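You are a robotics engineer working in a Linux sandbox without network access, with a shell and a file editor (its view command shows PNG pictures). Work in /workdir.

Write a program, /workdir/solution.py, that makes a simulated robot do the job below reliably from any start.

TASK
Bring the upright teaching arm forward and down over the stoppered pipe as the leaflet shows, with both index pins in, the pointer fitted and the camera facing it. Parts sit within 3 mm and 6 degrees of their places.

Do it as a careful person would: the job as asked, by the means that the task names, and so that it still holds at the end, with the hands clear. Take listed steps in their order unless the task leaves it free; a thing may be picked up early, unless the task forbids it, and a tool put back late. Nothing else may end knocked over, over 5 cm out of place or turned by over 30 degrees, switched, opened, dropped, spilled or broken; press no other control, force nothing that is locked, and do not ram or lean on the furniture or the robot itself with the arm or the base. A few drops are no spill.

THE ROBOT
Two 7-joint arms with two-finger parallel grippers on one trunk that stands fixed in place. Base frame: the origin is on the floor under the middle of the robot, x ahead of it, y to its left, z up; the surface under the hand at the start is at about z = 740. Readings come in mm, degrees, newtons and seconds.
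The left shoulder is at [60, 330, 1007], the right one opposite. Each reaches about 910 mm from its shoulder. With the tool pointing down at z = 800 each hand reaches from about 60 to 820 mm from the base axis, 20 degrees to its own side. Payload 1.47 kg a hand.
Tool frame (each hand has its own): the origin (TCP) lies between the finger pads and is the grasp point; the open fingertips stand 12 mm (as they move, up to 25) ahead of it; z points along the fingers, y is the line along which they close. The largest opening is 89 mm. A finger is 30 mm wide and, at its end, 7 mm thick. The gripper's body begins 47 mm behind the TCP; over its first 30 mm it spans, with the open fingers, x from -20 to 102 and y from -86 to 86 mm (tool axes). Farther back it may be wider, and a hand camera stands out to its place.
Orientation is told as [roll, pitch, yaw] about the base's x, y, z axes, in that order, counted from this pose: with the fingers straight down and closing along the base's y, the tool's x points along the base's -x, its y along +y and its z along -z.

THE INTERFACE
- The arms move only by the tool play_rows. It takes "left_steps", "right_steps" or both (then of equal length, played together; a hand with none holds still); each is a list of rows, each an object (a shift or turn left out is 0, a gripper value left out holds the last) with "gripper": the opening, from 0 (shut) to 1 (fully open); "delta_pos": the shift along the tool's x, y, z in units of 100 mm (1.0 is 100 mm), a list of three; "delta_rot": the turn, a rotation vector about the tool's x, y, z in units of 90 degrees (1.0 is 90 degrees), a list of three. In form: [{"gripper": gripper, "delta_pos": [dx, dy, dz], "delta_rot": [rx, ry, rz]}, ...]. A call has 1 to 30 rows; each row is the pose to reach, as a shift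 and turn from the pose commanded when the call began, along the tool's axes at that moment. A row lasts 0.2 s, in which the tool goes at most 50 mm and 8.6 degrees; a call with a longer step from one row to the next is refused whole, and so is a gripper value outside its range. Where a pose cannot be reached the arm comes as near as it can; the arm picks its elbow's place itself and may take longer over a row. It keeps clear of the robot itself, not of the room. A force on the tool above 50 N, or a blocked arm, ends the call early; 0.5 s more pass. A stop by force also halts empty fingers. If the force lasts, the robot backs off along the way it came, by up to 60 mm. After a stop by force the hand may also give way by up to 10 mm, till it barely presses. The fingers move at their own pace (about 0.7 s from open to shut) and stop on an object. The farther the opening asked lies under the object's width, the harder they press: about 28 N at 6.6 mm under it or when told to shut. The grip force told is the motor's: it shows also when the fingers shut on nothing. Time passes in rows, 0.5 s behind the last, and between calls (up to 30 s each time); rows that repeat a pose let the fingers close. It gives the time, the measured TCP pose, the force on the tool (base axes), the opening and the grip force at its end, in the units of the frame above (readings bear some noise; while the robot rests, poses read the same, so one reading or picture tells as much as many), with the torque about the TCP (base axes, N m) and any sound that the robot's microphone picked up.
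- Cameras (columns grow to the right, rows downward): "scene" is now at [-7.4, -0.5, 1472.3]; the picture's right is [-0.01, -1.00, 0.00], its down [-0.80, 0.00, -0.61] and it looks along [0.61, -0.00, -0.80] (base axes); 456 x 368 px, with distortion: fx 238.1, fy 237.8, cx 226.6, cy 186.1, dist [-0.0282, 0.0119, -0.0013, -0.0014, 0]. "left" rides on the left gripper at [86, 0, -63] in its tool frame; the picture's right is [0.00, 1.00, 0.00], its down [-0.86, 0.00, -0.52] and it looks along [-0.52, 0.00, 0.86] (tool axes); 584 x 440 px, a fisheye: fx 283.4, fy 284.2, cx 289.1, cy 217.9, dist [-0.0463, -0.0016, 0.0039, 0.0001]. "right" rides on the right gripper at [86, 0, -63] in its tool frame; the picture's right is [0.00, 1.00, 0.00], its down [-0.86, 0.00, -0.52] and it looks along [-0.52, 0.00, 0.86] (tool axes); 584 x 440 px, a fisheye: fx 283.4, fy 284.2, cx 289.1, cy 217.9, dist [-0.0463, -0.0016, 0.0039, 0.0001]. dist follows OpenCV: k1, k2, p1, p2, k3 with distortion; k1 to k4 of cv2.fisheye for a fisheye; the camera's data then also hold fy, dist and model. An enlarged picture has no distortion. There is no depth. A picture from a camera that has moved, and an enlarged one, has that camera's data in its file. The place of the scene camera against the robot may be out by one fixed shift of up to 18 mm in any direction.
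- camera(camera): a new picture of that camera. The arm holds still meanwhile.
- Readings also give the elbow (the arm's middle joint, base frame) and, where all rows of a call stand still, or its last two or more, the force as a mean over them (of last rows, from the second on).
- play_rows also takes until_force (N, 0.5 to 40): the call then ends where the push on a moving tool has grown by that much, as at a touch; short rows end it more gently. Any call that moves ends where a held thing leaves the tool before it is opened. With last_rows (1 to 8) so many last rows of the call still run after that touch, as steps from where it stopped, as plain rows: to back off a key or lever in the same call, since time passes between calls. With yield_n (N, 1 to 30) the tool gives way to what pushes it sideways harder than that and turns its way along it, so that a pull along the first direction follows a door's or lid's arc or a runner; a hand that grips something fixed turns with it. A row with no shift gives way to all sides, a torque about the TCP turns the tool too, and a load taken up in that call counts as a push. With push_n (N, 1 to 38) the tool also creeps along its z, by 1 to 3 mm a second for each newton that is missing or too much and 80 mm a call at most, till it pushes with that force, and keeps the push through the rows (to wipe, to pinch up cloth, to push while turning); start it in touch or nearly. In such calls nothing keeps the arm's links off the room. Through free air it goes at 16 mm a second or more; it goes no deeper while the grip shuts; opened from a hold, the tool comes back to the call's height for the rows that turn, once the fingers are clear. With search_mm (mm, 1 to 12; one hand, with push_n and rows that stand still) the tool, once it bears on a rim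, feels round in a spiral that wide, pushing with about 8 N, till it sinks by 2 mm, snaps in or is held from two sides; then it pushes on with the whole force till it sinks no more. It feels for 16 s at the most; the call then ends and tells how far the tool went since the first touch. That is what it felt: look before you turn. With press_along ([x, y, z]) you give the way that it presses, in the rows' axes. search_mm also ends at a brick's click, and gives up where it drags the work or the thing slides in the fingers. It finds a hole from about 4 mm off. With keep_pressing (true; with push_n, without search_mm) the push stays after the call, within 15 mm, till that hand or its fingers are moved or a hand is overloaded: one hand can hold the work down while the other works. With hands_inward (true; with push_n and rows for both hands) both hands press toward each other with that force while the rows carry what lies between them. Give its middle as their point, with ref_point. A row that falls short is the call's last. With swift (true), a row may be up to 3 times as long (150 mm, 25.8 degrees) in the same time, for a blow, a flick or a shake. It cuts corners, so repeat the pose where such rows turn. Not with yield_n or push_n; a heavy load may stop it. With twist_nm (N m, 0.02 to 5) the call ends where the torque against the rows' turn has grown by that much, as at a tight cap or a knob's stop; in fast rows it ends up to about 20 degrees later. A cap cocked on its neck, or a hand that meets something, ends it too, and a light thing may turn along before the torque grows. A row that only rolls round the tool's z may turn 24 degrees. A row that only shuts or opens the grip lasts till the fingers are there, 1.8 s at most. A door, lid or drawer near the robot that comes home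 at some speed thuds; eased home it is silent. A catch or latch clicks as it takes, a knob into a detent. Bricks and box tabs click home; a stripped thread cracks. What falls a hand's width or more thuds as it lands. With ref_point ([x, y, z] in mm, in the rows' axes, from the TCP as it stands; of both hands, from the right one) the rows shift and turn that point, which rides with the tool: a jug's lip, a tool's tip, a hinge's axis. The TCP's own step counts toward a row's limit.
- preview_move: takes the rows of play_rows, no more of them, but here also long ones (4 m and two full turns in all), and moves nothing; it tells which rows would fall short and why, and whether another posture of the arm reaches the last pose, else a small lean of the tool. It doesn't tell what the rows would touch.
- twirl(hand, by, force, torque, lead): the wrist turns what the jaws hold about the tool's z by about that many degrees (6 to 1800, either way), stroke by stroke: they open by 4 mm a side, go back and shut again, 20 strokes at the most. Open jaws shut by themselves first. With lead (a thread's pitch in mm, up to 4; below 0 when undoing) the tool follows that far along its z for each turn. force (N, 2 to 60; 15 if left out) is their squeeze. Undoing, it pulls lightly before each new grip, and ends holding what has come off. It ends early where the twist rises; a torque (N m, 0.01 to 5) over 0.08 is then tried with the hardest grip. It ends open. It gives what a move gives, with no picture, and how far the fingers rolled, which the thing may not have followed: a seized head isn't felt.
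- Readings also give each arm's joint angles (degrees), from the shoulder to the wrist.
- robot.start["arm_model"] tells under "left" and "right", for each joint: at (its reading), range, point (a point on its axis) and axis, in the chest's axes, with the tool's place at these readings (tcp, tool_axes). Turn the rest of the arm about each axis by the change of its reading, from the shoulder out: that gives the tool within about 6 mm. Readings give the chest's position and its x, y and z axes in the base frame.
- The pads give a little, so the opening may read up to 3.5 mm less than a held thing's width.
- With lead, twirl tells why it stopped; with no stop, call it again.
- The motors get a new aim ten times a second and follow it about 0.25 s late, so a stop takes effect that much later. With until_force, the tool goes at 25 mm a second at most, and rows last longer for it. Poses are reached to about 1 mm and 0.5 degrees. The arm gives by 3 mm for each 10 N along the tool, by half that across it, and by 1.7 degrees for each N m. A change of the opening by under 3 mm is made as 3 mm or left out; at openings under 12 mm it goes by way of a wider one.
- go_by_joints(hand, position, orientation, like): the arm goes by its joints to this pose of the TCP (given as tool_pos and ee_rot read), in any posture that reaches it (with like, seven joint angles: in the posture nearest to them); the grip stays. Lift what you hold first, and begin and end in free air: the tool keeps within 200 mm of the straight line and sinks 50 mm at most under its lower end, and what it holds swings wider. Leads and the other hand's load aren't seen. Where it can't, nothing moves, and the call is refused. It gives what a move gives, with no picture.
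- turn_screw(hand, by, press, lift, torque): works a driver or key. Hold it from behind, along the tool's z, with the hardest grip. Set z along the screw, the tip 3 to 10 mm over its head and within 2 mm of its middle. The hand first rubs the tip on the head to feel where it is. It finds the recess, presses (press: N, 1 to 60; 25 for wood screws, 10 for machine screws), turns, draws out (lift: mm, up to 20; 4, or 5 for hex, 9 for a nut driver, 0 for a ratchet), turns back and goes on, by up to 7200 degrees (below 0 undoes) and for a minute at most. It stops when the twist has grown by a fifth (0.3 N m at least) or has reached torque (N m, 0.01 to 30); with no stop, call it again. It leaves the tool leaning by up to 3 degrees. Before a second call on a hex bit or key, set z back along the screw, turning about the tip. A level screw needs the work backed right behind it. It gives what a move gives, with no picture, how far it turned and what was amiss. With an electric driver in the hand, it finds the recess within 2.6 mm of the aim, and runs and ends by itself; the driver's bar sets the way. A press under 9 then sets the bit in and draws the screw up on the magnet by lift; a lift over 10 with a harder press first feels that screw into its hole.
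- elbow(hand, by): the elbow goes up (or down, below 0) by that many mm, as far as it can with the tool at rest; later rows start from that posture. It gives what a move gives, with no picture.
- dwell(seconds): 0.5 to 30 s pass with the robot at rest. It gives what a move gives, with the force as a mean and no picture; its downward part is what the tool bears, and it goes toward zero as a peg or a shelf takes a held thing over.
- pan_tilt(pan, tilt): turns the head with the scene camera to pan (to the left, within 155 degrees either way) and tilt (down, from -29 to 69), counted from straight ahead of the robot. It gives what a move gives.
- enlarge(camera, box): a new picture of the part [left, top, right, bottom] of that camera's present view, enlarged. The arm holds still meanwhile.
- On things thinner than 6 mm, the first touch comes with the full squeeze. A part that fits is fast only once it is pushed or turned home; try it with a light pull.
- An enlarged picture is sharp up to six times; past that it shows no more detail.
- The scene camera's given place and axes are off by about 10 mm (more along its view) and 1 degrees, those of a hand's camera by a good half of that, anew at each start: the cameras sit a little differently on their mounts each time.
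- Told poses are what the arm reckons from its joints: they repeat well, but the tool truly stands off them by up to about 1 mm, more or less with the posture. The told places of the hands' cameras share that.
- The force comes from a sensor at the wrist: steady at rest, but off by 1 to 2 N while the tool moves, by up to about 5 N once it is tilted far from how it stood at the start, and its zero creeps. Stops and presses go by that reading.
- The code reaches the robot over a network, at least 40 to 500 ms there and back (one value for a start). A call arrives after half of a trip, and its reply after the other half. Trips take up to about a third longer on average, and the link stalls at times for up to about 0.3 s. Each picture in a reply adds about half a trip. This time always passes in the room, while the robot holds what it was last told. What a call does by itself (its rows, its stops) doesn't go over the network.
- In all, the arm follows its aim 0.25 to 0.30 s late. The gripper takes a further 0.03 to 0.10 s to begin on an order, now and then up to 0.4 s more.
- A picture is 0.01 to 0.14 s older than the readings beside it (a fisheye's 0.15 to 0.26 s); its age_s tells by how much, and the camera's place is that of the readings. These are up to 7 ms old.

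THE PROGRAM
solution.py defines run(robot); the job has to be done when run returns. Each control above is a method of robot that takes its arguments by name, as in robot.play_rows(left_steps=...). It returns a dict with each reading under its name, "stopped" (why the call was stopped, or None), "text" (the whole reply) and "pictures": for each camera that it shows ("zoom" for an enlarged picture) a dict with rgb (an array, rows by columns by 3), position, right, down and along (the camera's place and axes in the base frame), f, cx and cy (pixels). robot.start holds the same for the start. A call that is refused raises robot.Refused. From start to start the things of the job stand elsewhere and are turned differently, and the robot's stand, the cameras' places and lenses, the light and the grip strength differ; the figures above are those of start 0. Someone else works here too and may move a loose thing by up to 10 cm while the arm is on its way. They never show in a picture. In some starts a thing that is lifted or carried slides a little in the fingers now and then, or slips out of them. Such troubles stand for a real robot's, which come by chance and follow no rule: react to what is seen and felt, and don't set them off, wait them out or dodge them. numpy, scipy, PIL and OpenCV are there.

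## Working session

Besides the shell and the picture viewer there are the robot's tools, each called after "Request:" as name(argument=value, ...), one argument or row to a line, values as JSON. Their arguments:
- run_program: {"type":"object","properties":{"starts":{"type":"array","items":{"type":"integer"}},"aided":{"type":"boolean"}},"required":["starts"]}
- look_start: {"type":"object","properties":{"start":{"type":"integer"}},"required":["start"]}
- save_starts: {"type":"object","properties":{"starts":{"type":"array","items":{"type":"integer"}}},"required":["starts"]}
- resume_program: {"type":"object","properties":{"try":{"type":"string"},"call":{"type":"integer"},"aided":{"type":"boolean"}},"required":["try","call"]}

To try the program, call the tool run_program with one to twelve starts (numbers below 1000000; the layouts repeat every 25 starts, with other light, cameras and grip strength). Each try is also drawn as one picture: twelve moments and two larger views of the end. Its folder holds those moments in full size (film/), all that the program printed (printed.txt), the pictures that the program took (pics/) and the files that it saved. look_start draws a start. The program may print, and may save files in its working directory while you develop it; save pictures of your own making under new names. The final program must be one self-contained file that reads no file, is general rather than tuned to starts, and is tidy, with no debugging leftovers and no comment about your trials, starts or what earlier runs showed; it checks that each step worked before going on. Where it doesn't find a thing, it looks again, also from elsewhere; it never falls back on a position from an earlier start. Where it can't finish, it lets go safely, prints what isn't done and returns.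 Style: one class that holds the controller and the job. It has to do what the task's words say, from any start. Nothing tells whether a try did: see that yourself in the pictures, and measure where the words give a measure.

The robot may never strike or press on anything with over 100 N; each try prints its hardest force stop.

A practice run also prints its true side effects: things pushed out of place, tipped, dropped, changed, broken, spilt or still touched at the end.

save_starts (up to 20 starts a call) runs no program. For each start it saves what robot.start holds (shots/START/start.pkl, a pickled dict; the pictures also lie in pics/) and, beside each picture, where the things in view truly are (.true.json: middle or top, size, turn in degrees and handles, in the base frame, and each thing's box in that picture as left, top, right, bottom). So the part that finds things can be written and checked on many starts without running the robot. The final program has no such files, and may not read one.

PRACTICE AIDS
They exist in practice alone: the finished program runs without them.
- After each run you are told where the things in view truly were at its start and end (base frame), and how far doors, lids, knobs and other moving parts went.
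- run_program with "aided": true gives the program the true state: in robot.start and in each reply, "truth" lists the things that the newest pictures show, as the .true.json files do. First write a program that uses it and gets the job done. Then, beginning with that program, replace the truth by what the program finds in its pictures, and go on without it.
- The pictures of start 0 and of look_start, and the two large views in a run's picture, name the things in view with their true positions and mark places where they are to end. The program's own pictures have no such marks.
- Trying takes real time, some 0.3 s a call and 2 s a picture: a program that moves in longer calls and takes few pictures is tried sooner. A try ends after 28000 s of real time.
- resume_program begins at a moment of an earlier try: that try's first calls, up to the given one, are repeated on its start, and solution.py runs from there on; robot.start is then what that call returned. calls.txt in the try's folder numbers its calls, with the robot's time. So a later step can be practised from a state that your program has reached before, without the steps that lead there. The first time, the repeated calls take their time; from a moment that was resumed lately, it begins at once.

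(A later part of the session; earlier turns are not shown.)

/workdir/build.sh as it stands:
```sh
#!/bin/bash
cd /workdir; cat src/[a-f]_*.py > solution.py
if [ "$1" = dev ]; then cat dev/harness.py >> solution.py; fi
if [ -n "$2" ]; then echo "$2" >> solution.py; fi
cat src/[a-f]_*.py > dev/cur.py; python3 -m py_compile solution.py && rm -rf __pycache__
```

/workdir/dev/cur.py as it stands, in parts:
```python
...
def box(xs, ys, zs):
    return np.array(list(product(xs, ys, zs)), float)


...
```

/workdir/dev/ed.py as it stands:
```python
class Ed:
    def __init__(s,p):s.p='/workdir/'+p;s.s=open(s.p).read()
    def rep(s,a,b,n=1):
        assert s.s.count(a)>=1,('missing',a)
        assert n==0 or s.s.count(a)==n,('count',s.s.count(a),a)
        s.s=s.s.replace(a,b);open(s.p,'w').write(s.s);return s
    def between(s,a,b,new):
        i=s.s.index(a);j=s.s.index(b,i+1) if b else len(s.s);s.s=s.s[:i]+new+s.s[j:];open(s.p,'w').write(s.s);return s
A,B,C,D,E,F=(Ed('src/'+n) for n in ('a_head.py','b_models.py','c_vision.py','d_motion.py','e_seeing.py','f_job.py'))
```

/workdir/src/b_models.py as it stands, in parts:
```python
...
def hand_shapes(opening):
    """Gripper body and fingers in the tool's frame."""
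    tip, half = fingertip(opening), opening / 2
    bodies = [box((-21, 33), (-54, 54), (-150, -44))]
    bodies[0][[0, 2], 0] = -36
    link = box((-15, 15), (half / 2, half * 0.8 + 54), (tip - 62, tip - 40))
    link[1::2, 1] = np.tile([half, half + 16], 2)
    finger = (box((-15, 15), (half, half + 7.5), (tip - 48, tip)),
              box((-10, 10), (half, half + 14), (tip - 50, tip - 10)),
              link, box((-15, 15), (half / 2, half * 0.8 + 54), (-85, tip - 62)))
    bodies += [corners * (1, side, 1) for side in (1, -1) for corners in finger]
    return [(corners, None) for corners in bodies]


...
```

View /workdir/m.png

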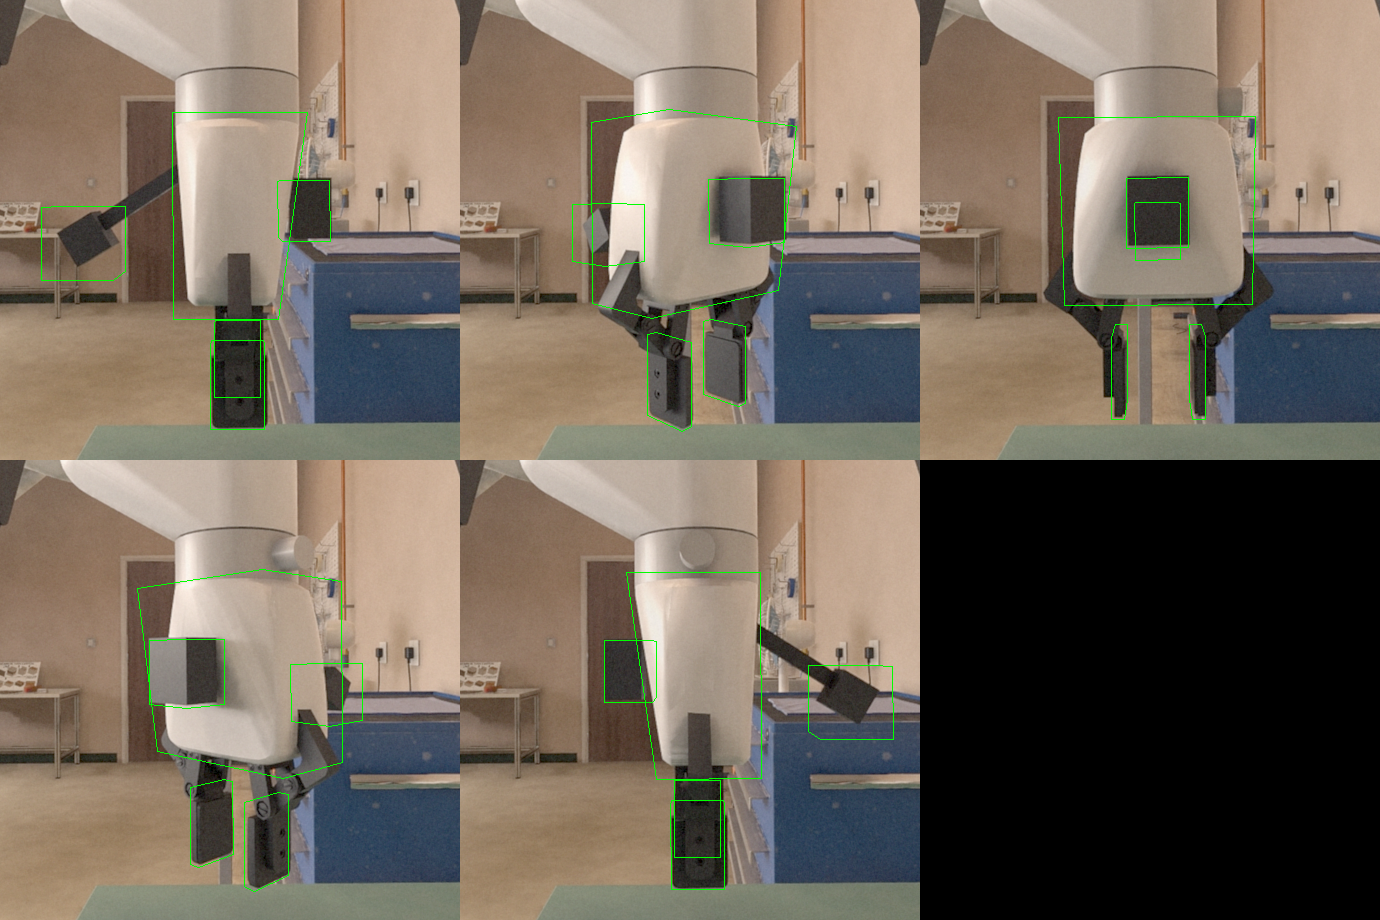

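```bash
cd /workdir && python3 - <<'X'
exec(open('dev/ed.py').read())
B.rep('''    bodies = [box((-21, 33), (-54, 54), (-150, -44))]
    bodies[0][[0, 2], 0] = -36
''','''    bodies = [box((-21, 33), (-54, 54), (-150, -44))]
    bodies[0][::2] = box((-35, 35), (-46, 46), (-150,))
''')
X
./build.sh; sed -n 60,120p dev/sim.py; ls shots; ls dev
```

```text
    def reconcile(s,*a):return 1
    def survey(s,*p):
        if not s.holder:s.loose=list(s.T[1]);s.holder=s.T[2]
    def examine(s,kind,place,*a):return place,1
    def study(s,kind,place):s.notes.append('study');return place
    def close_on(s,w,*a):s.state[s.hand+'_opening']=w;return True
    def sight(s,name=None):return name and seat_of(name,s.kit,s.angles)
    def inspect(s,name):return seat_of(name,s.kit,s.angles)
    def measure(s):pass
    def threaded(s):return True
    def plan_pick(s,name,place):
        r=super().plan_pick(name,place);s.notes.append('%s:%s%d%s%s'%(name[:4],r[0][0],r[1][1],'a'*bool(r[1][2])+'S'*any(r[1][3]),'t'*bool(r[2]-girth(SEATS[name][0],inv(grasp_of(SEATS[name][0],place,*r[1]))@place)<10)+'e'*bool(abs(r[1][0]@place[:3,2])>.9)+'k'*bool(.35<abs(r[1][0]@place[:3,2])<.9)) if r else name+':none');return r
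    def carry(s,rests):
        s.top=0;t0=s.n;r=super().carry(rests)
        if r:s.notes.append('^%d'%s.top)
        return r
    def put_down(s):
        super().put_down();s.notes.append('down')
    def feed(s,name,short=0):
        if short:s.notes.append('short%g'%short)
        super().feed(name,short)
    def persist(s,step,*a):
        if s.verbose:print('STEP',step.__name__,a)
        return step(*a)
def scatter(Y,L,holder,rng):
    # move each loose part by up to 10 cm, keeping it clear of the others and of the kit
    out=[]
    for sc,k,p in L:
        for _ in range(100):
            a=rng.uniform(0,360);d=turn(Z,a)@X*rng.uniform(0,100);m=middle_of(k,p)*(1,1,0)
            t=pose(m+d,turn(Z,rng.uniform(-40,40)))@pose(-m);q=t@p
            hs=moved(t,holder) if k=='pointer' else []
            pts=np.vstack([skin(box(*zip(c.min(0),c.max(0))),8) for c,_ in moved(q,PARTS[k]['shapes'])+hs])
            others=[x for _,kk,pp in out+L[len(out)+1:] for x in moved(pp,PARTS[kk]['shapes'])]+(holder if k!='pointer' else [])
            if clearance(pts,solids(others+kit_shapes(pose((623,Y,740)),np.zeros(3))))>15 and pts[:,0].min()>330 and (pts[:,0].max()<710 or pts[:,1].min()>Y+90):break
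        else:q=p;hs=holder
        if k=='pointer':holder=hs
        out.append((sc,k,q))
    return out,holder
def go(n,seed=0,verbose=False):
    r=R();r.start=pickle.load(open(f'/workdir/shots/{n}/start.pkl','rb'));j=Sim(r);j.verbose=verbose
    Y,L,holder=truth(n);rng=np.random.default_rng(seed*100+n)
    if seed:L,holder=scatter(Y,L,holder,rng)
    if verbose:print([(k,middle_of(k,p)) for _,k,p in L])
    j.setup(Y,L,holder,pose((rng.uniform(100,160),rng.uniform(-215,-90),0),turn(Z,rng.uniform(-7,7))));t0=time.time()
    import io,contextlib;o=io.StringIO()
    with contextlib.redirect_stdout(sys.stdout if verbose else o):j.work()
    return '%d/%d %.0fs cpu%.0f n%d %s | %s %s'%(n,seed,time.time()-t0,j.cpu,j.n,' '.join(j.notes),o.getvalue().replace('The teaching arm is set up.','OK').strip()[:100],j.bad[:2] or '')
def go2(a):return go(*a)
if __name__=='__main__':
    if sys.argv[1]=='v':print(go(int(sys.argv[2]),int(sys.argv[3]),True))
    else:
        from multiprocessing import Pool
        with Pool(2) as P:
            for l in P.imap(go2,[(n,int(s)) for s in sys.argv[1:] for n in range(12)]):print(l,flush=True)
0
1
10
11
2
3
4
5
6
7
8
9
ba.py
base.py
brief.py
bundle.py
collect.py
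cur.py
e1.py
e2.py
e3.py
e4.py
e5.py
e6.py
e7.py
e8.py
ed.py
eng.py
fallback_032.py
geo.py
harness.py
he0.pkl
he0b.pkl
k1.py
kin.py
lg.sh
lm.py
o1.py
o2.py
o3.py
o4.py
o5.py
o6.py
pin_view.py
ptr.pkl
ptr_data.py
ptr_err.py
ptr_eval.py
ptr_eval2.py
ptr_eval3.py
ptr_view.py
rec.sh
show.py
sim.py
sim_drop.py
sim_far.py
sm.sh
src_v1
src_v2
src_v3
src_v4
src_v5
src_v6
src_v7pre
state.py
steps.sh
t_age.py
t_arm.py
t_cal.py
t_det.py
t_dim.py
t_elbow.py
t_exa.py
t_find.py
t_kit.py
t_leaf.py
t_pad.py
t_pad2.py
t_ptr.py
t_ref.py
t_self.py
t_slide.py
t_sur.py
why.py
why2.py
why3.py
why_pick.py
```

```bash
cd /workdir && export OMP_NUM_THREADS=1 && sed -i 's/def sight(s,name=None):/def sight(s,name=None,fine=False):/' dev/sim.py && time python3 dev/sim.py 0 1 2 > /tmp/new.txt; cat dev/src_v7pre/[a-f]_*.py > dev/cur.py; python3 dev/sim.py 0 1 2 > /tmp/old.txt; ./build.sh; paste -d'\n' /tmp/old.txt /tmp/new.txt | cut -c1-190
```

```text
Still running in the background as job /tmp/bash_jobs.1000/1ff25df024e5 (pid 31560).
real	5m26.727s
user	10m49.108s
sys	0m0.308s
```

```bash
cat /tmp/bash_jobs.1000/1ff25df024e5/stdout
```

```text
0/0 18s cpu3 n250 pipe:l0 ^54 stop:l-7t ^155 shou:l0 ^96 elbo:l0 ^148 short12.5 poin:r0 ^167 came:l-40a ^95 down came:r0 ^75 | OK 
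0/0 18s cpu3 n250 pipe:l0 ^54 stop:l-7t ^155 shou:l0 ^96 elbo:l0 ^148 short12.5 poin:r0 ^167 came:l-40a ^95 down came:r0 ^75 | OK 
1/0 17s cpu2 n244 pipe:l0 ^41 stop:l0 ^69 shou:l0 ^96 elbo:l0 ^148 short12.5 poin:r0 ^167 came:r-20 ^183 down came:r0 ^78 | OK 
1/0 18s cpu3 n244 pipe:l0 ^41 stop:l0 ^69 shou:l0 ^96 elbo:l0 ^148 short12.5 poin:r0 ^167 came:r-20 ^183 down came:r0 ^78 | OK 
2/0 18s cpu2 n242 pipe:l0 ^67 stop:l7 ^116 shou:l0 ^96 elbo:l0 ^147 short12.5 poin:r0 ^167 came:r-20 ^121 down came:r0 ^75 | OK 
2/0 18s cpu3 n239 pipe:l0 ^110 stop:l7 ^116 shou:l0 ^96 elbo:l0 ^147 short12.5 poin:r0 ^167 came:r-20 ^121 down came:r0 ^75 | OK 
3/0 13s cpu2 n226 pipe:l0 ^69 stop:l7 ^117 shou:l0 ^96 elbo:l0at ^147 short17 poin:r0 ^167 came:r0 ^81 | OK 
3/0 14s cpu2 n226 pipe:l0 ^69 stop:l7 ^117 shou:l0 ^96 elbo:l0at ^147 short17 poin:r0 ^167 came:r0 ^81 | OK 
4/0 18s cpu3 n257 pipe:l0 ^150 stop:l0 ^116 shou:l0 ^96 elbo:l0 ^148 short12.5 poin:r0 ^167 came:r0 ^124 down came:r40 ^121 down came:r0 ^75 | OK 
4/0 20s cpu3 n258 pipe:l0 ^150 stop:l0 ^116 shou:l0 ^96 elbo:l0 ^148 short12.5 poin:r0 ^167 came:r0 ^124 down came:r40 ^121 down came:r0 ^75 | OK 
5/0 15s cpu3 n225 pipe:l0 ^118 stop:l-7 ^69 shou:l0 ^96 elbo:l0 ^147 short12.5 poin:r0 ^167 came:r7 ^75 | OK 
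5/0 17s cpu3 n225 pipe:l0 ^118 stop:l-7 ^69 shou:l0 ^96 elbo:l0 ^147 short12.5 poin:r0 ^167 came:r7 ^75 | OK 
6/0 16s cpu2 n254 pipe:l0 ^60 stop:l0 ^69 shou:l0 ^96 elbo:l0 ^148 short12.5 poin:r0 ^167 came:r0 ^22 down came:r40 ^121 down came:r0 ^75 | OK 
6/0 17s cpu2 n254 pipe:l0 ^60 stop:l0 ^69 shou:l0 ^96 elbo:l0 ^148 short12.5 poin:r0 ^167 came:r0 ^22 down came:r40 ^121 down came:r0 ^75 | OK 
7/0 17s cpu3 n237 pipe:l0 ^60 stop:l7 ^69 shou:l0 ^96 elbo:l0 ^147 short12.5 poin:r0 ^167 came:r-20at ^121 down came:r0 ^75 | OK 
7/0 18s cpu3 n237 pipe:l0 ^60 stop:l7 ^69 shou:l0 ^96 elbo:l0 ^147 short12.5 poin:r0 ^167 came:r-20at ^121 down came:r0 ^75 | OK 
8/0 16s cpu2 n240 pipe:l0 ^41 stop:l0 ^69 shou:l0 ^96 elbo:l0 ^148 short12.5 poin:r0 ^167 came:r-20 ^121 down came:r0 ^75 | OK 
8/0 18s cpu3 n240 pipe:l0 ^41 stop:l0 ^69 shou:l0 ^96 elbo:l0 ^148 short12.5 poin:r0 ^167 came:r-20 ^121 down came:r0 ^75 | OK 
9/0 18s cpu3 n254 pipe:l0 ^110 stop:l-7 ^69 shou:l0 ^96 elbo:l0 ^147 short12.5 poin:r0 ^167 came:r0 ^71 down came:r40 ^121 down came:r0 ^75 | OK 
9/0 20s cpu3 n254 pipe:l0 ^110 stop:l-7 ^69 shou:l0 ^96 elbo:l0 ^147 short12.5 poin:r0 ^167 came:r0 ^71 down came:r40 ^121 down came:r0 ^75 | OK 
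10/0 14s cpu1 n244 pipe:l0 ^57 stop:l0 ^69 shou:l0 ^96 elbo:l0 ^148 short12.5 poin:r0 ^167 came:r-20 ^121 down came:r0 ^80 | OK 
10/0 15s cpu1 n244 pipe:l0 ^57 stop:l0 ^69 shou:l0 ^96 elbo:l0 ^148 short12.5 poin:r0 ^167 came:r-20 ^121 down came:r0 ^80 | OK 
11/0 13s cpu2 n230 pipe:l0 ^41 stop:l0 ^72 shou:l0at ^96 elbo:l0 ^148 short12.5 poin:r0 ^167 came:r0 ^71 | OK 
11/0 15s cpu2 n230 pipe:l0 ^41 stop:l0 ^72 shou:l0at ^96 elbo:l0 ^148 short12.5 poin:r0 ^167 came:r0 ^71 | OK 
0/1 22s cpu6 n257 pipe:l0 ^56 stop:l0a ^267 shou:l0 ^96 elbo:l0 ^148 short12.5 poin:r0 ^167 came:r0 ^22 down came:r-20 ^121 down came:r0 ^75 | OK 
0/1 25s cpu6 n257 pipe:l0 ^56 stop:l0a ^267 shou:l0 ^96 elbo:l0 ^148 short12.5 poin:r0 ^167 came:r0 ^22 down came:r-20 ^121 down came:r0 ^75 | OK 
1/1 17s cpu4 n245 pipe:l0 ^54 stop:l0 ^116 shou:l0 ^96 elbo:l0 ^148 short12.5 poin:r0 ^167 came:r-20 ^196 down came:r0 ^75 | OK 
1/1 19s cpu5 n245 pipe:l0 ^54 stop:l0 ^116 shou:l0 ^96 elbo:l0 ^148 short12.5 poin:r0 ^167 came:r-20 ^196 down came:r0 ^75 | OK 
2/1 21s cpu4 n237 pipe:l0 ^83 stop:l-7 ^69 shou:l0 ^96 elbo:l0 ^147 short12.5 poin:r0 ^167 came:r40 ^121 down came:r0 ^75 | OK 
2/1 23s cpu4 n237 pipe:l0 ^83 stop:l-7 ^69 shou:l0 ^96 elbo:l0 ^147 short12.5 poin:r0 ^167 came:r40 ^121 down came:r0 ^75 | OK 
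3/1 15s cpu3 n229 pipe:l0 ^68 stop:l7 ^104 shou:l0 ^96 elbo:l0 ^147 short12.5 poin:r0 ^167 came:r0 ^62 | OK 
3/1 15s cpu2 n228 pipe:l0 ^68 stop:l7 ^104 shou:l0 ^96 elbo:l0 ^147 short12.5 poin:r0 ^167 came:r0 ^62 | OK 
4/1 22s cpu4 n258 pipe:l0 ^81 stop:l0 ^69 shou:l0 ^96 elbo:l0 ^148 short12.5 poin:r0 ^167 came:r0t ^66 down came:r40 ^121 down came:r0 ^75 | OK 
4/1 25s cpu5 n258 pipe:l0 ^81 stop:l0 ^69 shou:l0 ^96 elbo:l0 ^148 short12.5 poin:r0 ^167 came:r0t ^66 down came:r40 ^121 down came:r0 ^75 | OK 
5/1 17s cpu5 n233 pipe:l0 ^118 stop:l7 ^116 shou:l7 ^96 short11 elbo:l0 ^147 short12.5 poin:r0 ^167 came:r-7 ^67 | OK 
5/1 23s cpu6 n234 pipe:l0 ^118 stop:l7 ^116 shou:l7 ^96 short11 elbo:l0 ^147 short12.5 poin:r0 ^167 came:r-7 ^67 | OK 
6/1 13s cpu1 n245 pipe:l0 ^58 stop:l0 ^69 shou:l0 ^96 elbo:l0 ^148 short12.5 poin:r0 ^167 came:r40 ^89 down came:r0 ^75 | OK 
6/1 17s cpu2 n245 pipe:l0 ^58 stop:l0 ^69 shou:l0 ^96 elbo:l0 ^148 short12.5 poin:r0 ^167 came:r40 ^89 down came:r0 ^75 | OK 
7/1 14s cpu2 n234 pipe:l7 ^47 stop:l7 ^69 shou:l0 ^96 elbo:l0 ^147 short12.5 poin:r0 ^167 came:r40 ^84 down came:r0 ^75 | OK 
7/1 17s cpu2 n234 pipe:l7 ^47 stop:l7 ^69 shou:l0 ^96 elbo:l0 ^147 short12.5 poin:r0 ^167 came:r40 ^84 down came:r0 ^75 | OK 
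8/1 13s cpu2 n243 pipe:l0 ^63 stop:l0 ^116 shou:l0 ^96 elbo:l0 ^148 short12.5 poin:r0 ^167 came:r-20 ^121 down came:r0 ^75 | OK 
8/1 15s cpu2 n243 pipe:l0 ^63 stop:l0 ^116 shou:l0 ^96 elbo:l0 ^148 short12.5 poin:r0 ^167 came:r-20 ^121 down came:r0 ^75 | OK 
9/1 29s cpu14 n245 pipe:l0 ^54 stop:l-7 ^267 shou:l0 ^96 elbo:l0 ^147 short12.5 poin:r0 ^167 came:r-20 ^121 down came:r0 ^75 | OK 
9/1 31s cpu15 n245 pipe:l0 ^54 stop:l-7 ^267 shou:l0 ^96 elbo:l0 ^147 short12.5 poin:r0 ^167 came:r-20 ^121 down came:r0 ^75 | OK 
10/1 14s cpu2 n251 pipe:l0 ^63 stop:l0 ^69 shou:l0 ^96 elbo:l0 ^148 short12.5 poin:r0 ^167 came:l40 ^121 down came:r0 ^75 | OK 
10/1 16s cpu2 n251 pipe:l0 ^63 stop:l0 ^69 shou:l0 ^96 elbo:l0 ^148 short12.5 poin:r0 ^167 came:l40 ^121 down came:r0 ^75 | OK 
11/1 13s cpu2 n234 pipe:l0 ^57 stop:l0 ^87 shou:l0t ^96 elbo:l0 ^148 short12.5 poin:r0 ^167 came:r0 ^65 | OK 
11/1 15s cpu2 n234 pipe:l0 ^57 stop:l0 ^87 shou:l0t ^96 elbo:l0 ^148 short12.5 poin:r0 ^167 came:r0 ^65 | OK 
0/2 19s cpu6 n248 pipe:l0 ^41 stop:l0 ^145 shou:l0 ^96 elbo:l0 ^148 short12.5 poin:r0 ^167 came:l-20 ^121 down came:r0 ^75 | OK 
0/2 22s cpu6 n248 pipe:l0 ^41 stop:l0 ^145 shou:l0 ^96 elbo:l0 ^148 short12.5 poin:r0 ^167 came:l-20 ^121 down came:r0 ^75 | OK 
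1/2 16s cpu2 n243 pipe:l0 ^54 stop:l0 ^116 shou:l0 ^96 elbo:l0 ^148 short12.5 poin:r0 ^167 came:r-20 ^183 down came:r0 ^75 | OK 
1/2 19s cpu3 n244 pipe:l0 ^54 stop:l0 ^116 shou:l0 ^96 elbo:l0 ^148 short12.5 poin:r0 ^167 came:r-20 ^183 down came:r0 ^75 | OK 
2/2 20s cpu3 n241 pipe:l0 ^110 stop:l-7 ^136 shou:l0 ^96 elbo:l0 ^147 short12.5 poin:r0 ^167 came:r40 ^57 down came:r0 ^75 | OK 
2/2 21s cpu4 n241 pipe:l0 ^110 stop:l0at ^134 shou:l0 ^96 elbo:l0 ^147 short12.5 poin:r0 ^167 came:r40 ^57 down came:r0 ^75 | OK 
3/2 12s cpu1 n225 pipe:l0 ^68 stop:l7 ^116 shou:l0 ^96 elbo:l0 ^147 short12.5 poin:r0 ^167 came:r0 ^77 | OK 
3/2 13s cpu1 n225 pipe:l0 ^68 stop:l7 ^116 shou:l0 ^96 elbo:l0 ^147 short12.5 poin:r0 ^167 came:r0 ^77 | OK 
4/2 15s cpu2 n242 pipe:l0a ^85 stop:l0 ^69 shou:l0 ^96 elbo:l0 ^148 short12.5 poin:r0 ^167 came:r-20 ^70 down came:r0 ^75 | OK 
4/2 16s cpu2 n243 pipe:l-7a ^83 stop:l0 ^69 shou:l0 ^96 elbo:l0 ^148 short12.5 poin:r0 ^167 came:r-20 ^70 down came:r0 ^75 | OK 
5/2 14s cpu2 n237 pipe:l0 ^47 stop:l7 ^75 shou:l0 ^96 elbo:l0 ^147 short12.5 poin:r0 ^167 came:r0 ^22 down came:r0 ^76 | OK 
5/2 15s cpu2 n237 pipe:l0 ^47 stop:l7 ^75 shou:l0 ^96 elbo:l0 ^147 short12.5 poin:r0 ^167 came:r0 ^22 down came:r0 ^76 | OK 
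6/2 16s cpu2 n241 pipe:l0 ^54 stop:l0 ^69 shou:l0 ^96 elbo:l0 ^148 short12.5 poin:r0 ^167 came:r40 ^89 down came:r0 ^75 | OK 
6/2 16s cpu2 n241 pipe:l0 ^54 stop:l0 ^69 shou:l0 ^96 elbo:l0 ^148 short12.5 poin:r0 ^167 came:r40 ^89 down came:r0 ^75 | OK 
7/2 15s cpu1 n236 pipe:l0 ^58 stop:l7 ^69 shou:l0 ^96 elbo:l0 ^147 short12.5 poin:r0 ^167 came:r40 ^121 down came:r0 ^75 | OK 
7/2 15s cpu1 n236 pipe:l0 ^58 stop:l7 ^69 shou:l0 ^96 elbo:l0 ^147 short12.5 poin:r0 ^167 came:r40 ^121 down came:r0 ^75 | OK 
8/2 15s cpu2 n238 pipe:l0 ^41 stop:l0 ^69 shou:l0 ^96 elbo:l0 ^148 short12.5 poin:r0 ^167 came:r40 ^121 down came:r0 ^75 | OK 
8/2 16s cpu2 n238 pipe:l0 ^41 stop:l0 ^69 shou:l0 ^96 elbo:l0 ^148 short12.5 poin:r0 ^167 came:r40 ^121 down came:r0 ^75 | OK 
9/2 15s cpu2 n241 pipe:l0 ^54 stop:l7 ^76 shou:l0 ^96 elbo:l0 ^147 short12.5 poin:r0 ^167 came:r-20 ^121 down came:r0 ^75 | OK 
9/2 16s cpu2 n241 pipe:l0 ^54 stop:l7 ^76 shou:l0 ^96 elbo:l0 ^147 short12.5 poin:r0 ^167 came:r-20 ^121 down came:r0 ^75 | OK 
10/2 15s cpu2 n247 pipe:l0 ^57 stop:l0 ^116 shou:l0 ^96 elbo:l0 ^148 short12.5 poin:r0 ^167 came:l-20 ^121 down came:r0 ^75 | OK 
10/2 15s cpu2 n247 pipe:l0 ^57 stop:l0 ^116 shou:l0 ^96 elbo:l0 ^148 short12.5 poin:r0 ^167 came:l-20 ^121 down came:r0 ^75 | OK 
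11/2 14s cpu2 n231 pipe:l7 ^69 stop:l0 ^116 shou:l0 ^96 elbo:l0 ^148 short12.5 poin:r0 ^167 came:r0 ^61 | OK 
11/2 14s cpu2 n231 pipe:l7 ^69 stop:l0 ^116 shou:l0 ^96 elbo:l0 ^148 short12.5 poin:r0 ^167 came:r0 ^61 | OK 
```

```bash
cd /workdir && cp -r src dev/src_v7 && ./build.sh dev
```

```text
(no output)
```

Request:
run_program(
  starts=[255,256,257,258,259,260,261,277],
  aided=true,
)

```text
start 255: the program ran to its end; ended at 477 s after 309 calls; force stops 0; side effects: none; picture: runs/050_start255/film.png
truly, at the start (base frame, mm): index pin middle [445.0, 13.0, 748.0], turned -92.0 degrees; index pin middle [455.0, -54.0, 748.0], turned -91.0 degrees; practice pipe middle [535.0, 158.0, 758.0], turned 53.0 degrees; pipe stopper middle [508.0, 74.0, 748.0], turned 24.0 degrees; mast camera middle [485.0, -162.0, 775.0], turned -76.0 degrees; teach pointer middle [663.0, -220.0, 797.0], turned -83.0 degrees; teaching wrist middle [627.0, 60.0, 1039.0], turned to -0.0 degrees (shut -10.0, open 95.0); teaching forearm middle [657.0, 60.0, 973.0], turned to -0.0 degrees (shut -10.0, open 95.0); teaching upper arm middle [628.0, 60.0, 896.0], turned to -0.0 degrees (shut -10.0, open 55.0)
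truly, at the end (base frame, mm): index pin middle [600.0, 40.0, 845.0], turned -91.0 degrees; index pin middle [634.0, -40.0, 895.0], turned -90.0 degrees; practice pipe middle [623.0, -105.0, 770.0], turned 53.0 degrees; pipe stopper middle [623.0, -105.0, 788.0], turned -21.0 degrees; mast camera middle [668.0, -154.0, 787.0], turned -90.0 degrees; teach pointer middle [623.0, -106.0, 853.0], turned -79.0 degrees
truly, parts that move: teaching wrist turns from -10 (shut) to 95 (open) degrees: -0 at the start, -0 to 70.3 on the way, 70.3 at the end; teaching forearm turns from -10 (shut) to 95 (open) degrees: -0 at the start, -0 to 69.7 on the way, 69.7 at the end; teaching upper arm turns from -10 (shut) to 55 (open) degrees: -0 at the start, -0 to 40.5 on the way, 40.5 at the end
The teaching arm is set up.
real 252s, robot 477s, 309 calls

start 256: the program ran to its end; ended at 518 s after 333 calls; force stops 0; side effects: none; picture: runs/050_start256/film.png
truly, at the start (base frame, mm): index pin middle [476.0, 112.0, 748.0], turned -110.0 degrees; index pin middle [493.0, 2.0, 748.0], turned -92.0 degrees; practice pipe middle [403.0, 47.0, 758.0], turned 17.0 degrees; pipe stopper middle [589.0, 367.0, 748.0], turned 177.0 degrees; mast camera middle [466.0, -83.0, 752.0], turned 21.0 degrees; teach pointer middle [498.0, -205.0, 797.0], turned -67.0 degrees; teaching wrist middle [627.0, 160.0, 1039.0], turned to -0.0 degrees (shut -10.0, open 95.0); teaching forearm middle [657.0, 160.0, 973.0], turned to -0.0 degrees (shut -10.0, open 95.0); teaching upper arm middle [628.0, 160.0, 896.0], turned to -0.0 degrees (shut -10.0, open 55.0); tool holder middle [530.0, -192.0, 754.0], turned -67.0 degrees
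truly, at the end (base frame, mm): index pin middle [600.0, 141.0, 845.0], turned -90.0 degrees; index pin middle [634.0, 61.0, 895.0], turned -91.0 degrees; practice pipe middle [622.0, -4.0, 770.0], turned 33.0 degrees; pipe stopper middle [622.0, -5.0, 788.0], turned 177.0 degrees; mast camera middle [668.0, -54.0, 787.0], turned -90.0 degrees; teach pointer middle [623.0, -5.0, 854.0], turned -68.0 degrees; yellow hose plug middle [468.0, -509.0, 747.0], turned 90.0 degrees
truly, parts that move: teaching wrist turns from -10 (shut) to 95 (open) degrees: -0 at the start, -0.1 to 70.6 on the way, 70.6 at the end; teaching forearm turns from -10 (shut) to 95 (open) degrees: -0 at the start, -0 to 69.7 on the way, 69.6 at the end; teaching upper arm turns from -10 (shut) to 55 (open) degrees: -0 at the start, -0 to 40.2 on the way, 40.2 at the end
The teaching arm is set up.
real 267s, robot 518s, 333 calls

start 257: the program ran to its end; ended at 515 s after 351 calls; force stops 0; side effects: none; picture: runs/050_start257/film.png
truly, at the start (base frame, mm): index pin middle [528.0, 136.0, 748.0], turned -59.0 degrees; index pin middle [483.0, -80.0, 748.0], turned -83.0 degrees; practice pipe middle [440.0, 121.0, 758.0], turned 102.0 degrees; pipe stopper middle [475.0, -27.0, 748.0], turned 42.0 degrees; mast camera middle [465.0, -205.0, 752.0], turned -68.0 degrees; teach pointer middle [543.0, -249.0, 797.0], turned -94.0 degrees; teaching wrist middle [627.0, 60.0, 1039.0], turned to -0.0 degrees (shut -10.0, open 95.0); teaching forearm middle [657.0, 60.0, 973.0], turned to -0.0 degrees (shut -10.0, open 95.0); teaching upper arm middle [628.0, 60.0, 896.0], turned to -0.0 degrees (shut -10.0, open 55.0); tool holder middle [576.0,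 -252.0, 754.0], turned -94.0 degrees; arm leaflet middle [829.0, -119.0, 873.0], turned -101.0 degrees
truly, at the end (base frame, mm): index pin middle [600.0, 40.0, 844.0], turned -90.0 degrees; index pin middle [634.0, -40.0, 895.0], turned -91.0 degrees; practice pipe middle [623.0, -105.0, 770.0], turned 102.0 degrees; pipe stopper middle [623.0, -105.0, 788.0], turned -3.0 degrees; mast camera middle [668.0, -154.0, 787.0], turned -90.0 degrees; teach pointer middle [623.0, -105.0, 852.0], turned -97.0 degrees
truly, parts that move: teaching wrist turns from -10 (shut) to 95 (open) degrees: -0 at the start, -0 to 70 on the way, 70 at the end; teaching forearm turns from -10 (shut) to 95 (open) degrees: -0 at the start, -0 to 70.2 on the way, 70.2 at the end; teaching upper arm turns from -10 (shut) to 55 (open) degrees: -0 at the start, -0.1 to 40.4 on the way, 40.4 at the end
The teaching arm is set up.
real 277s, robot 515s, 351 calls

start 258: the program ran to its end; ended at 558 s after 333 calls; force stops 0; side effects: none; picture: runs/050_start258/film.png
truly, at the start (base frame, mm): index pin middle [502.0, 132.0, 748.0], turned -73.0 degrees; index pin middle [501.0, -4.0, 748.0], turned -86.0 degrees; practice pipe middle [433.0, 217.0, 758.0], turned -171.0 degrees; pipe stopper middle [544.0, 260.0, 748.0], turned -153.0 degrees; mast camera middle [508.0, -184.0, 752.0], turned -98.0 degrees; teach pointer middle [605.0, -119.0, 797.0], turned -90.0 degrees; teaching wrist middle [627.0, 160.0, 1039.0], turned to -0.0 degrees (shut -10.0, open 95.0); teaching forearm middle [657.0, 160.0, 973.0], turned to -0.0 degrees (shut -10.0, open 95.0); teaching upper arm middle [628.0, 160.0, 896.0], turned to -0.0 degrees (shut -10.0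, open 55.0); tool holder middle [639.0, -119.0, 754.0], turned -90.0 degrees
truly, at the end (base frame, mm): index pin middle [601.0, 140.0, 845.0], turned -90.0 degrees; index pin middle [634.0, 61.0, 895.0], turned -90.0 degrees; practice pipe middle [624.0, -5.0, 770.0], turned -159.0 degrees; pipe stopper middle [624.0, -5.0, 788.0], turned -154.0 degrees; mast camera middle [668.0, -54.0, 787.0], turned -90.0 degrees; teach pointer middle [623.0, -5.0, 854.0], turned -88.0 degrees; yellow hose plug middle [468.0, -509.0, 747.0], turned 90.0 degrees
truly, parts that move: teaching wrist turns from -10 (shut) to 95 (open) degrees: -0 at the start, -0.2 to 70.2 on the way, 70.2 at the end; teaching forearm turns from -10 (shut) to 95 (open) degrees: -0 at the start, -0 to 69.6 on the way, 69.6 at the end; teaching upper arm turns from -10 (shut) to 55 (open) degrees: -0 at the start, -0 to 40.7 on the way, 40.2 at the end
The teaching arm is set up.
real 277s, robot 558s, 333 calls

start 259: the program ran to its end; ended at 621 s after 378 calls; force stops 0; side effects: none; picture: runs/050_start259/film.png
truly, at the start (base frame, mm): index pin middle [443.0, -36.0, 748.0], turned -111.0 degrees; index pin middle [460.0, 37.0, 748.0], turned -62.0 degrees; practice pipe middle [617.0, 221.0, 758.0], turned -75.0 degrees; pipe stopper middle [674.0, 174.0, 748.0], turned 9.0 degrees; mast camera middle [677.0, -274.0, 752.0], turned 43.0 degrees; teach pointer middle [524.0, -294.0, 797.0], turned -68.0 degrees; teaching wrist middle [627.0, 60.0, 1039.0], turned to -0.0 degrees (shut -10.0, open 95.0); teaching forearm middle [657.0, 60.0, 973.0], turned to -0.0 degrees (shut -10.0, open 95.0); teaching upper arm middle [628.0, 60.0, 896.0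], turned to -0.0 degrees (shut -10.0, open 55.0); tool holder middle [555.0, -282.0, 754.0], turned -68.0 degrees
truly, at the end (base frame, mm): index pin middle [634.0, -39.0, 895.0], turned -91.0 degrees; index pin middle [600.0, 40.0, 845.0], turned -90.0 degrees; practice pipe middle [623.0, -106.0, 770.0], turned -120.0 degrees; pipe stopper middle [623.0, -106.0, 788.0], turned 71.0 degrees; mast camera middle [668.0, -154.0, 787.0], turned -90.0 degrees; teach pointer middle [623.0, -105.0, 853.0], turned -72.0 degrees
truly, parts that move: teaching wrist turns from -10 (shut) to 95 (open) degrees: -0 at the start, -0.1 to 69.3 on the way, 69.3 at the end; teaching forearm turns from -10 (shut) to 95 (open) degrees: -0 at the start, -0 to 71.3 on the way, 70.2 at the end; teaching upper arm turns from -10 (shut) to 55 (open) degrees: -0 at the start, -0.1 to 40.1 on the way, 40.1 at the end
Trying again: the pipe slipped out of the fingers.
The teaching arm is set up.
real 311s, robot 621s, 378 calls

start 260: the program ran to its end; ended at 493 s after 329 calls; force stops 0; side effects: none; picture: runs/050_start260/film.png
truly, at the start (base frame, mm): index pin middle [460.0, 67.0, 748.0], turned -73.0 degrees; index pin middle [489.0, -104.0, 748.0], turned -93.0 degrees; practice pipe middle [426.0, -6.0, 758.0], turned 68.0 degrees; pipe stopper middle [541.0, 358.0, 748.0], turned 65.0 degrees; mast camera middle [504.0, -195.0, 752.0], turned 145.0 degrees; teach pointer middle [541.0, -238.0, 797.0], turned -64.0 degrees; teaching wrist middle [627.0, 110.0, 1039.0], turned to -0.0 degrees (shut -10.0, open 95.0); teaching forearm middle [657.0, 110.0, 973.0], turned to -0.0 degrees (shut -10.0, open 95.0); teaching upper arm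 middle [628.0, 110.0, 896.0], turned to -0.0 degrees (shut -10.0, open 55.0); tool holder middle [572.0, -224.0, 754.0], turned -64.0 degrees
truly, at the end (base frame, mm): index pin middle [601.0, 91.0, 845.0], turned -90.0 degrees; index pin middle [634.0, 11.0, 896.0], turned -90.0 degrees; practice pipe middle [623.0, -54.0, 770.0], turned 77.0 degrees; pipe stopper middle [624.0, -54.0, 788.0], turned 71.0 degrees; mast camera middle [668.0, -104.0, 787.0], turned -90.0 degrees; teach pointer middle [623.0, -54.0, 852.0], turned -61.0 degrees
truly, parts that move: teaching wrist turns from -10 (shut) to 95 (open) degrees: -0 at the start, -0 to 69.6 on the way, 69.6 at the end; teaching forearm turns from -10 (shut) to 95 (open) degrees: -0 at the start, -0 to 70.8 on the way, 70.8 at the end; teaching upper arm turns from -10 (shut) to 55 (open) degrees: -0 at the start, -0 to 39.9 on the way, 39.9 at the end
The teaching arm is set up.
real 257s, robot 493s, 329 calls

start 261: the program ran to its end; ended at 576 s after 377 calls; force stops 0; side effects: none; picture: runs/050_start261/film.png
truly, at the start (base frame, mm): index pin middle [565.0, 244.0, 748.0], turned -76.0 degrees; index pin middle [475.0, 96.0, 748.0], turned -97.0 degrees; practice pipe middle [425.0, 275.0, 758.0], turned -34.0 degrees; pipe stopper middle [687.0, 410.0, 748.0], turned 34.0 degrees; mast camera middle [403.0, -139.0, 775.0], turned -131.0 degrees; teach pointer middle [561.0, -174.0, 797.0], turned -128.0 degrees; teaching wrist middle [627.0, 160.0, 1039.0], turned to -0.0 degrees (shut -10.0, open 95.0); teaching forearm middle [657.0, 160.0, 973.0], turned to -0.0 degrees (shut -10.0, open 95.0); teaching upper arm middle [628.0, 160.0, 896.0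], turned to -0.0 degrees (shut -10.0, open 55.0); tool holder middle [587.0, -195.0, 754.0], turned -128.0 degrees
truly, at the end (base frame, mm): index pin middle [601.0, 140.0, 845.0], turned -90.0 degrees; index pin middle [634.0, 61.0, 895.0], turned -90.0 degrees; practice pipe middle [623.0, -4.0, 770.0], turned -31.0 degrees; pipe stopper middle [623.0, -4.0, 788.0], turned 34.0 degrees; mast camera middle [668.0, -54.0, 787.0], turned -90.0 degrees; teach pointer middle [623.0, -5.0, 854.0], turned -124.0 degrees; yellow hose plug middle [468.0, -509.0, 747.0], turned 90.0 degrees
truly, parts that move: teaching wrist turns from -10 (shut) to 95 (open) degrees: -0 at the start, -0.1 to 70.7 on the way, 70.6 at the end; teaching forearm turns from -10 (shut) to 95 (open) degrees: -0 at the start, -0 to 70.4 on the way, 69.6 at the end; teaching upper arm turns from -10 (shut) to 55 (open) degrees: -0 at the start, -0 to 40.4 on the way, 40.2 at the end
The teaching arm is set up.
real 284s, robot 576s, 377 calls

start 277: the program ran to its end; ended at 573 s after 337 calls; force stops 0; side effects: none; picture: runs/050_start277/film.png
truly, at the start (base frame, mm): index pin middle [469.0, -14.0, 748.0], turned -63.0 degrees; index pin middle [485.0, -78.0, 748.0], turned -65.0 degrees; practice pipe middle [654.0, 251.0, 758.0], turned -10.0 degrees; pipe stopper middle [619.0, 191.0, 748.0], turned -141.0 degrees; mast camera middle [466.0, -147.0, 752.0], turned -15.0 degrees; teach pointer middle [607.0, -319.0, 797.0], turned -70.0 degrees; teaching wrist middle [627.0, 60.0, 1039.0], turned to -0.0 degrees (shut -10.0, open 95.0); teaching forearm middle [657.0, 60.0, 973.0], turned to -0.0 degrees (shut -10.0, open 95.0); teaching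 upper arm middle [628.0, 60.0, 896.0], turned to -0.0 degrees (shut -10.0, open 55.0)
truly, at the end (base frame, mm): index pin middle [600.0, 40.0, 844.0], turned -90.0 degrees; index pin middle [634.0, -39.0, 895.0], turned -90.0 degrees; practice pipe middle [622.0, -105.0, 770.0], turned -12.0 degrees; pipe stopper middle [622.0, -106.0, 788.0], turned 129.0 degrees; mast camera middle [668.0, -154.0, 787.0], turned -89.0 degrees; teach pointer middle [623.0, -106.0, 854.0], turned -76.0 degrees
truly, parts that move: teaching wrist turns from -10 (shut) to 95 (open) degrees: -0 at the start, -0 to 70.2 on the way, 70.2 at the end; teaching forearm turns from -10 (shut) to 95 (open) degrees: -0 at the start, -0 to 69.5 on the way, 69.5 at the end; teaching upper arm turns from -10 (shut) to 55 (open) degrees: -0 at the start, -0 to 40.9 on the way, 40.1 at the end
The teaching arm is set up.
real 283s, robot 573s, 337 calls
```

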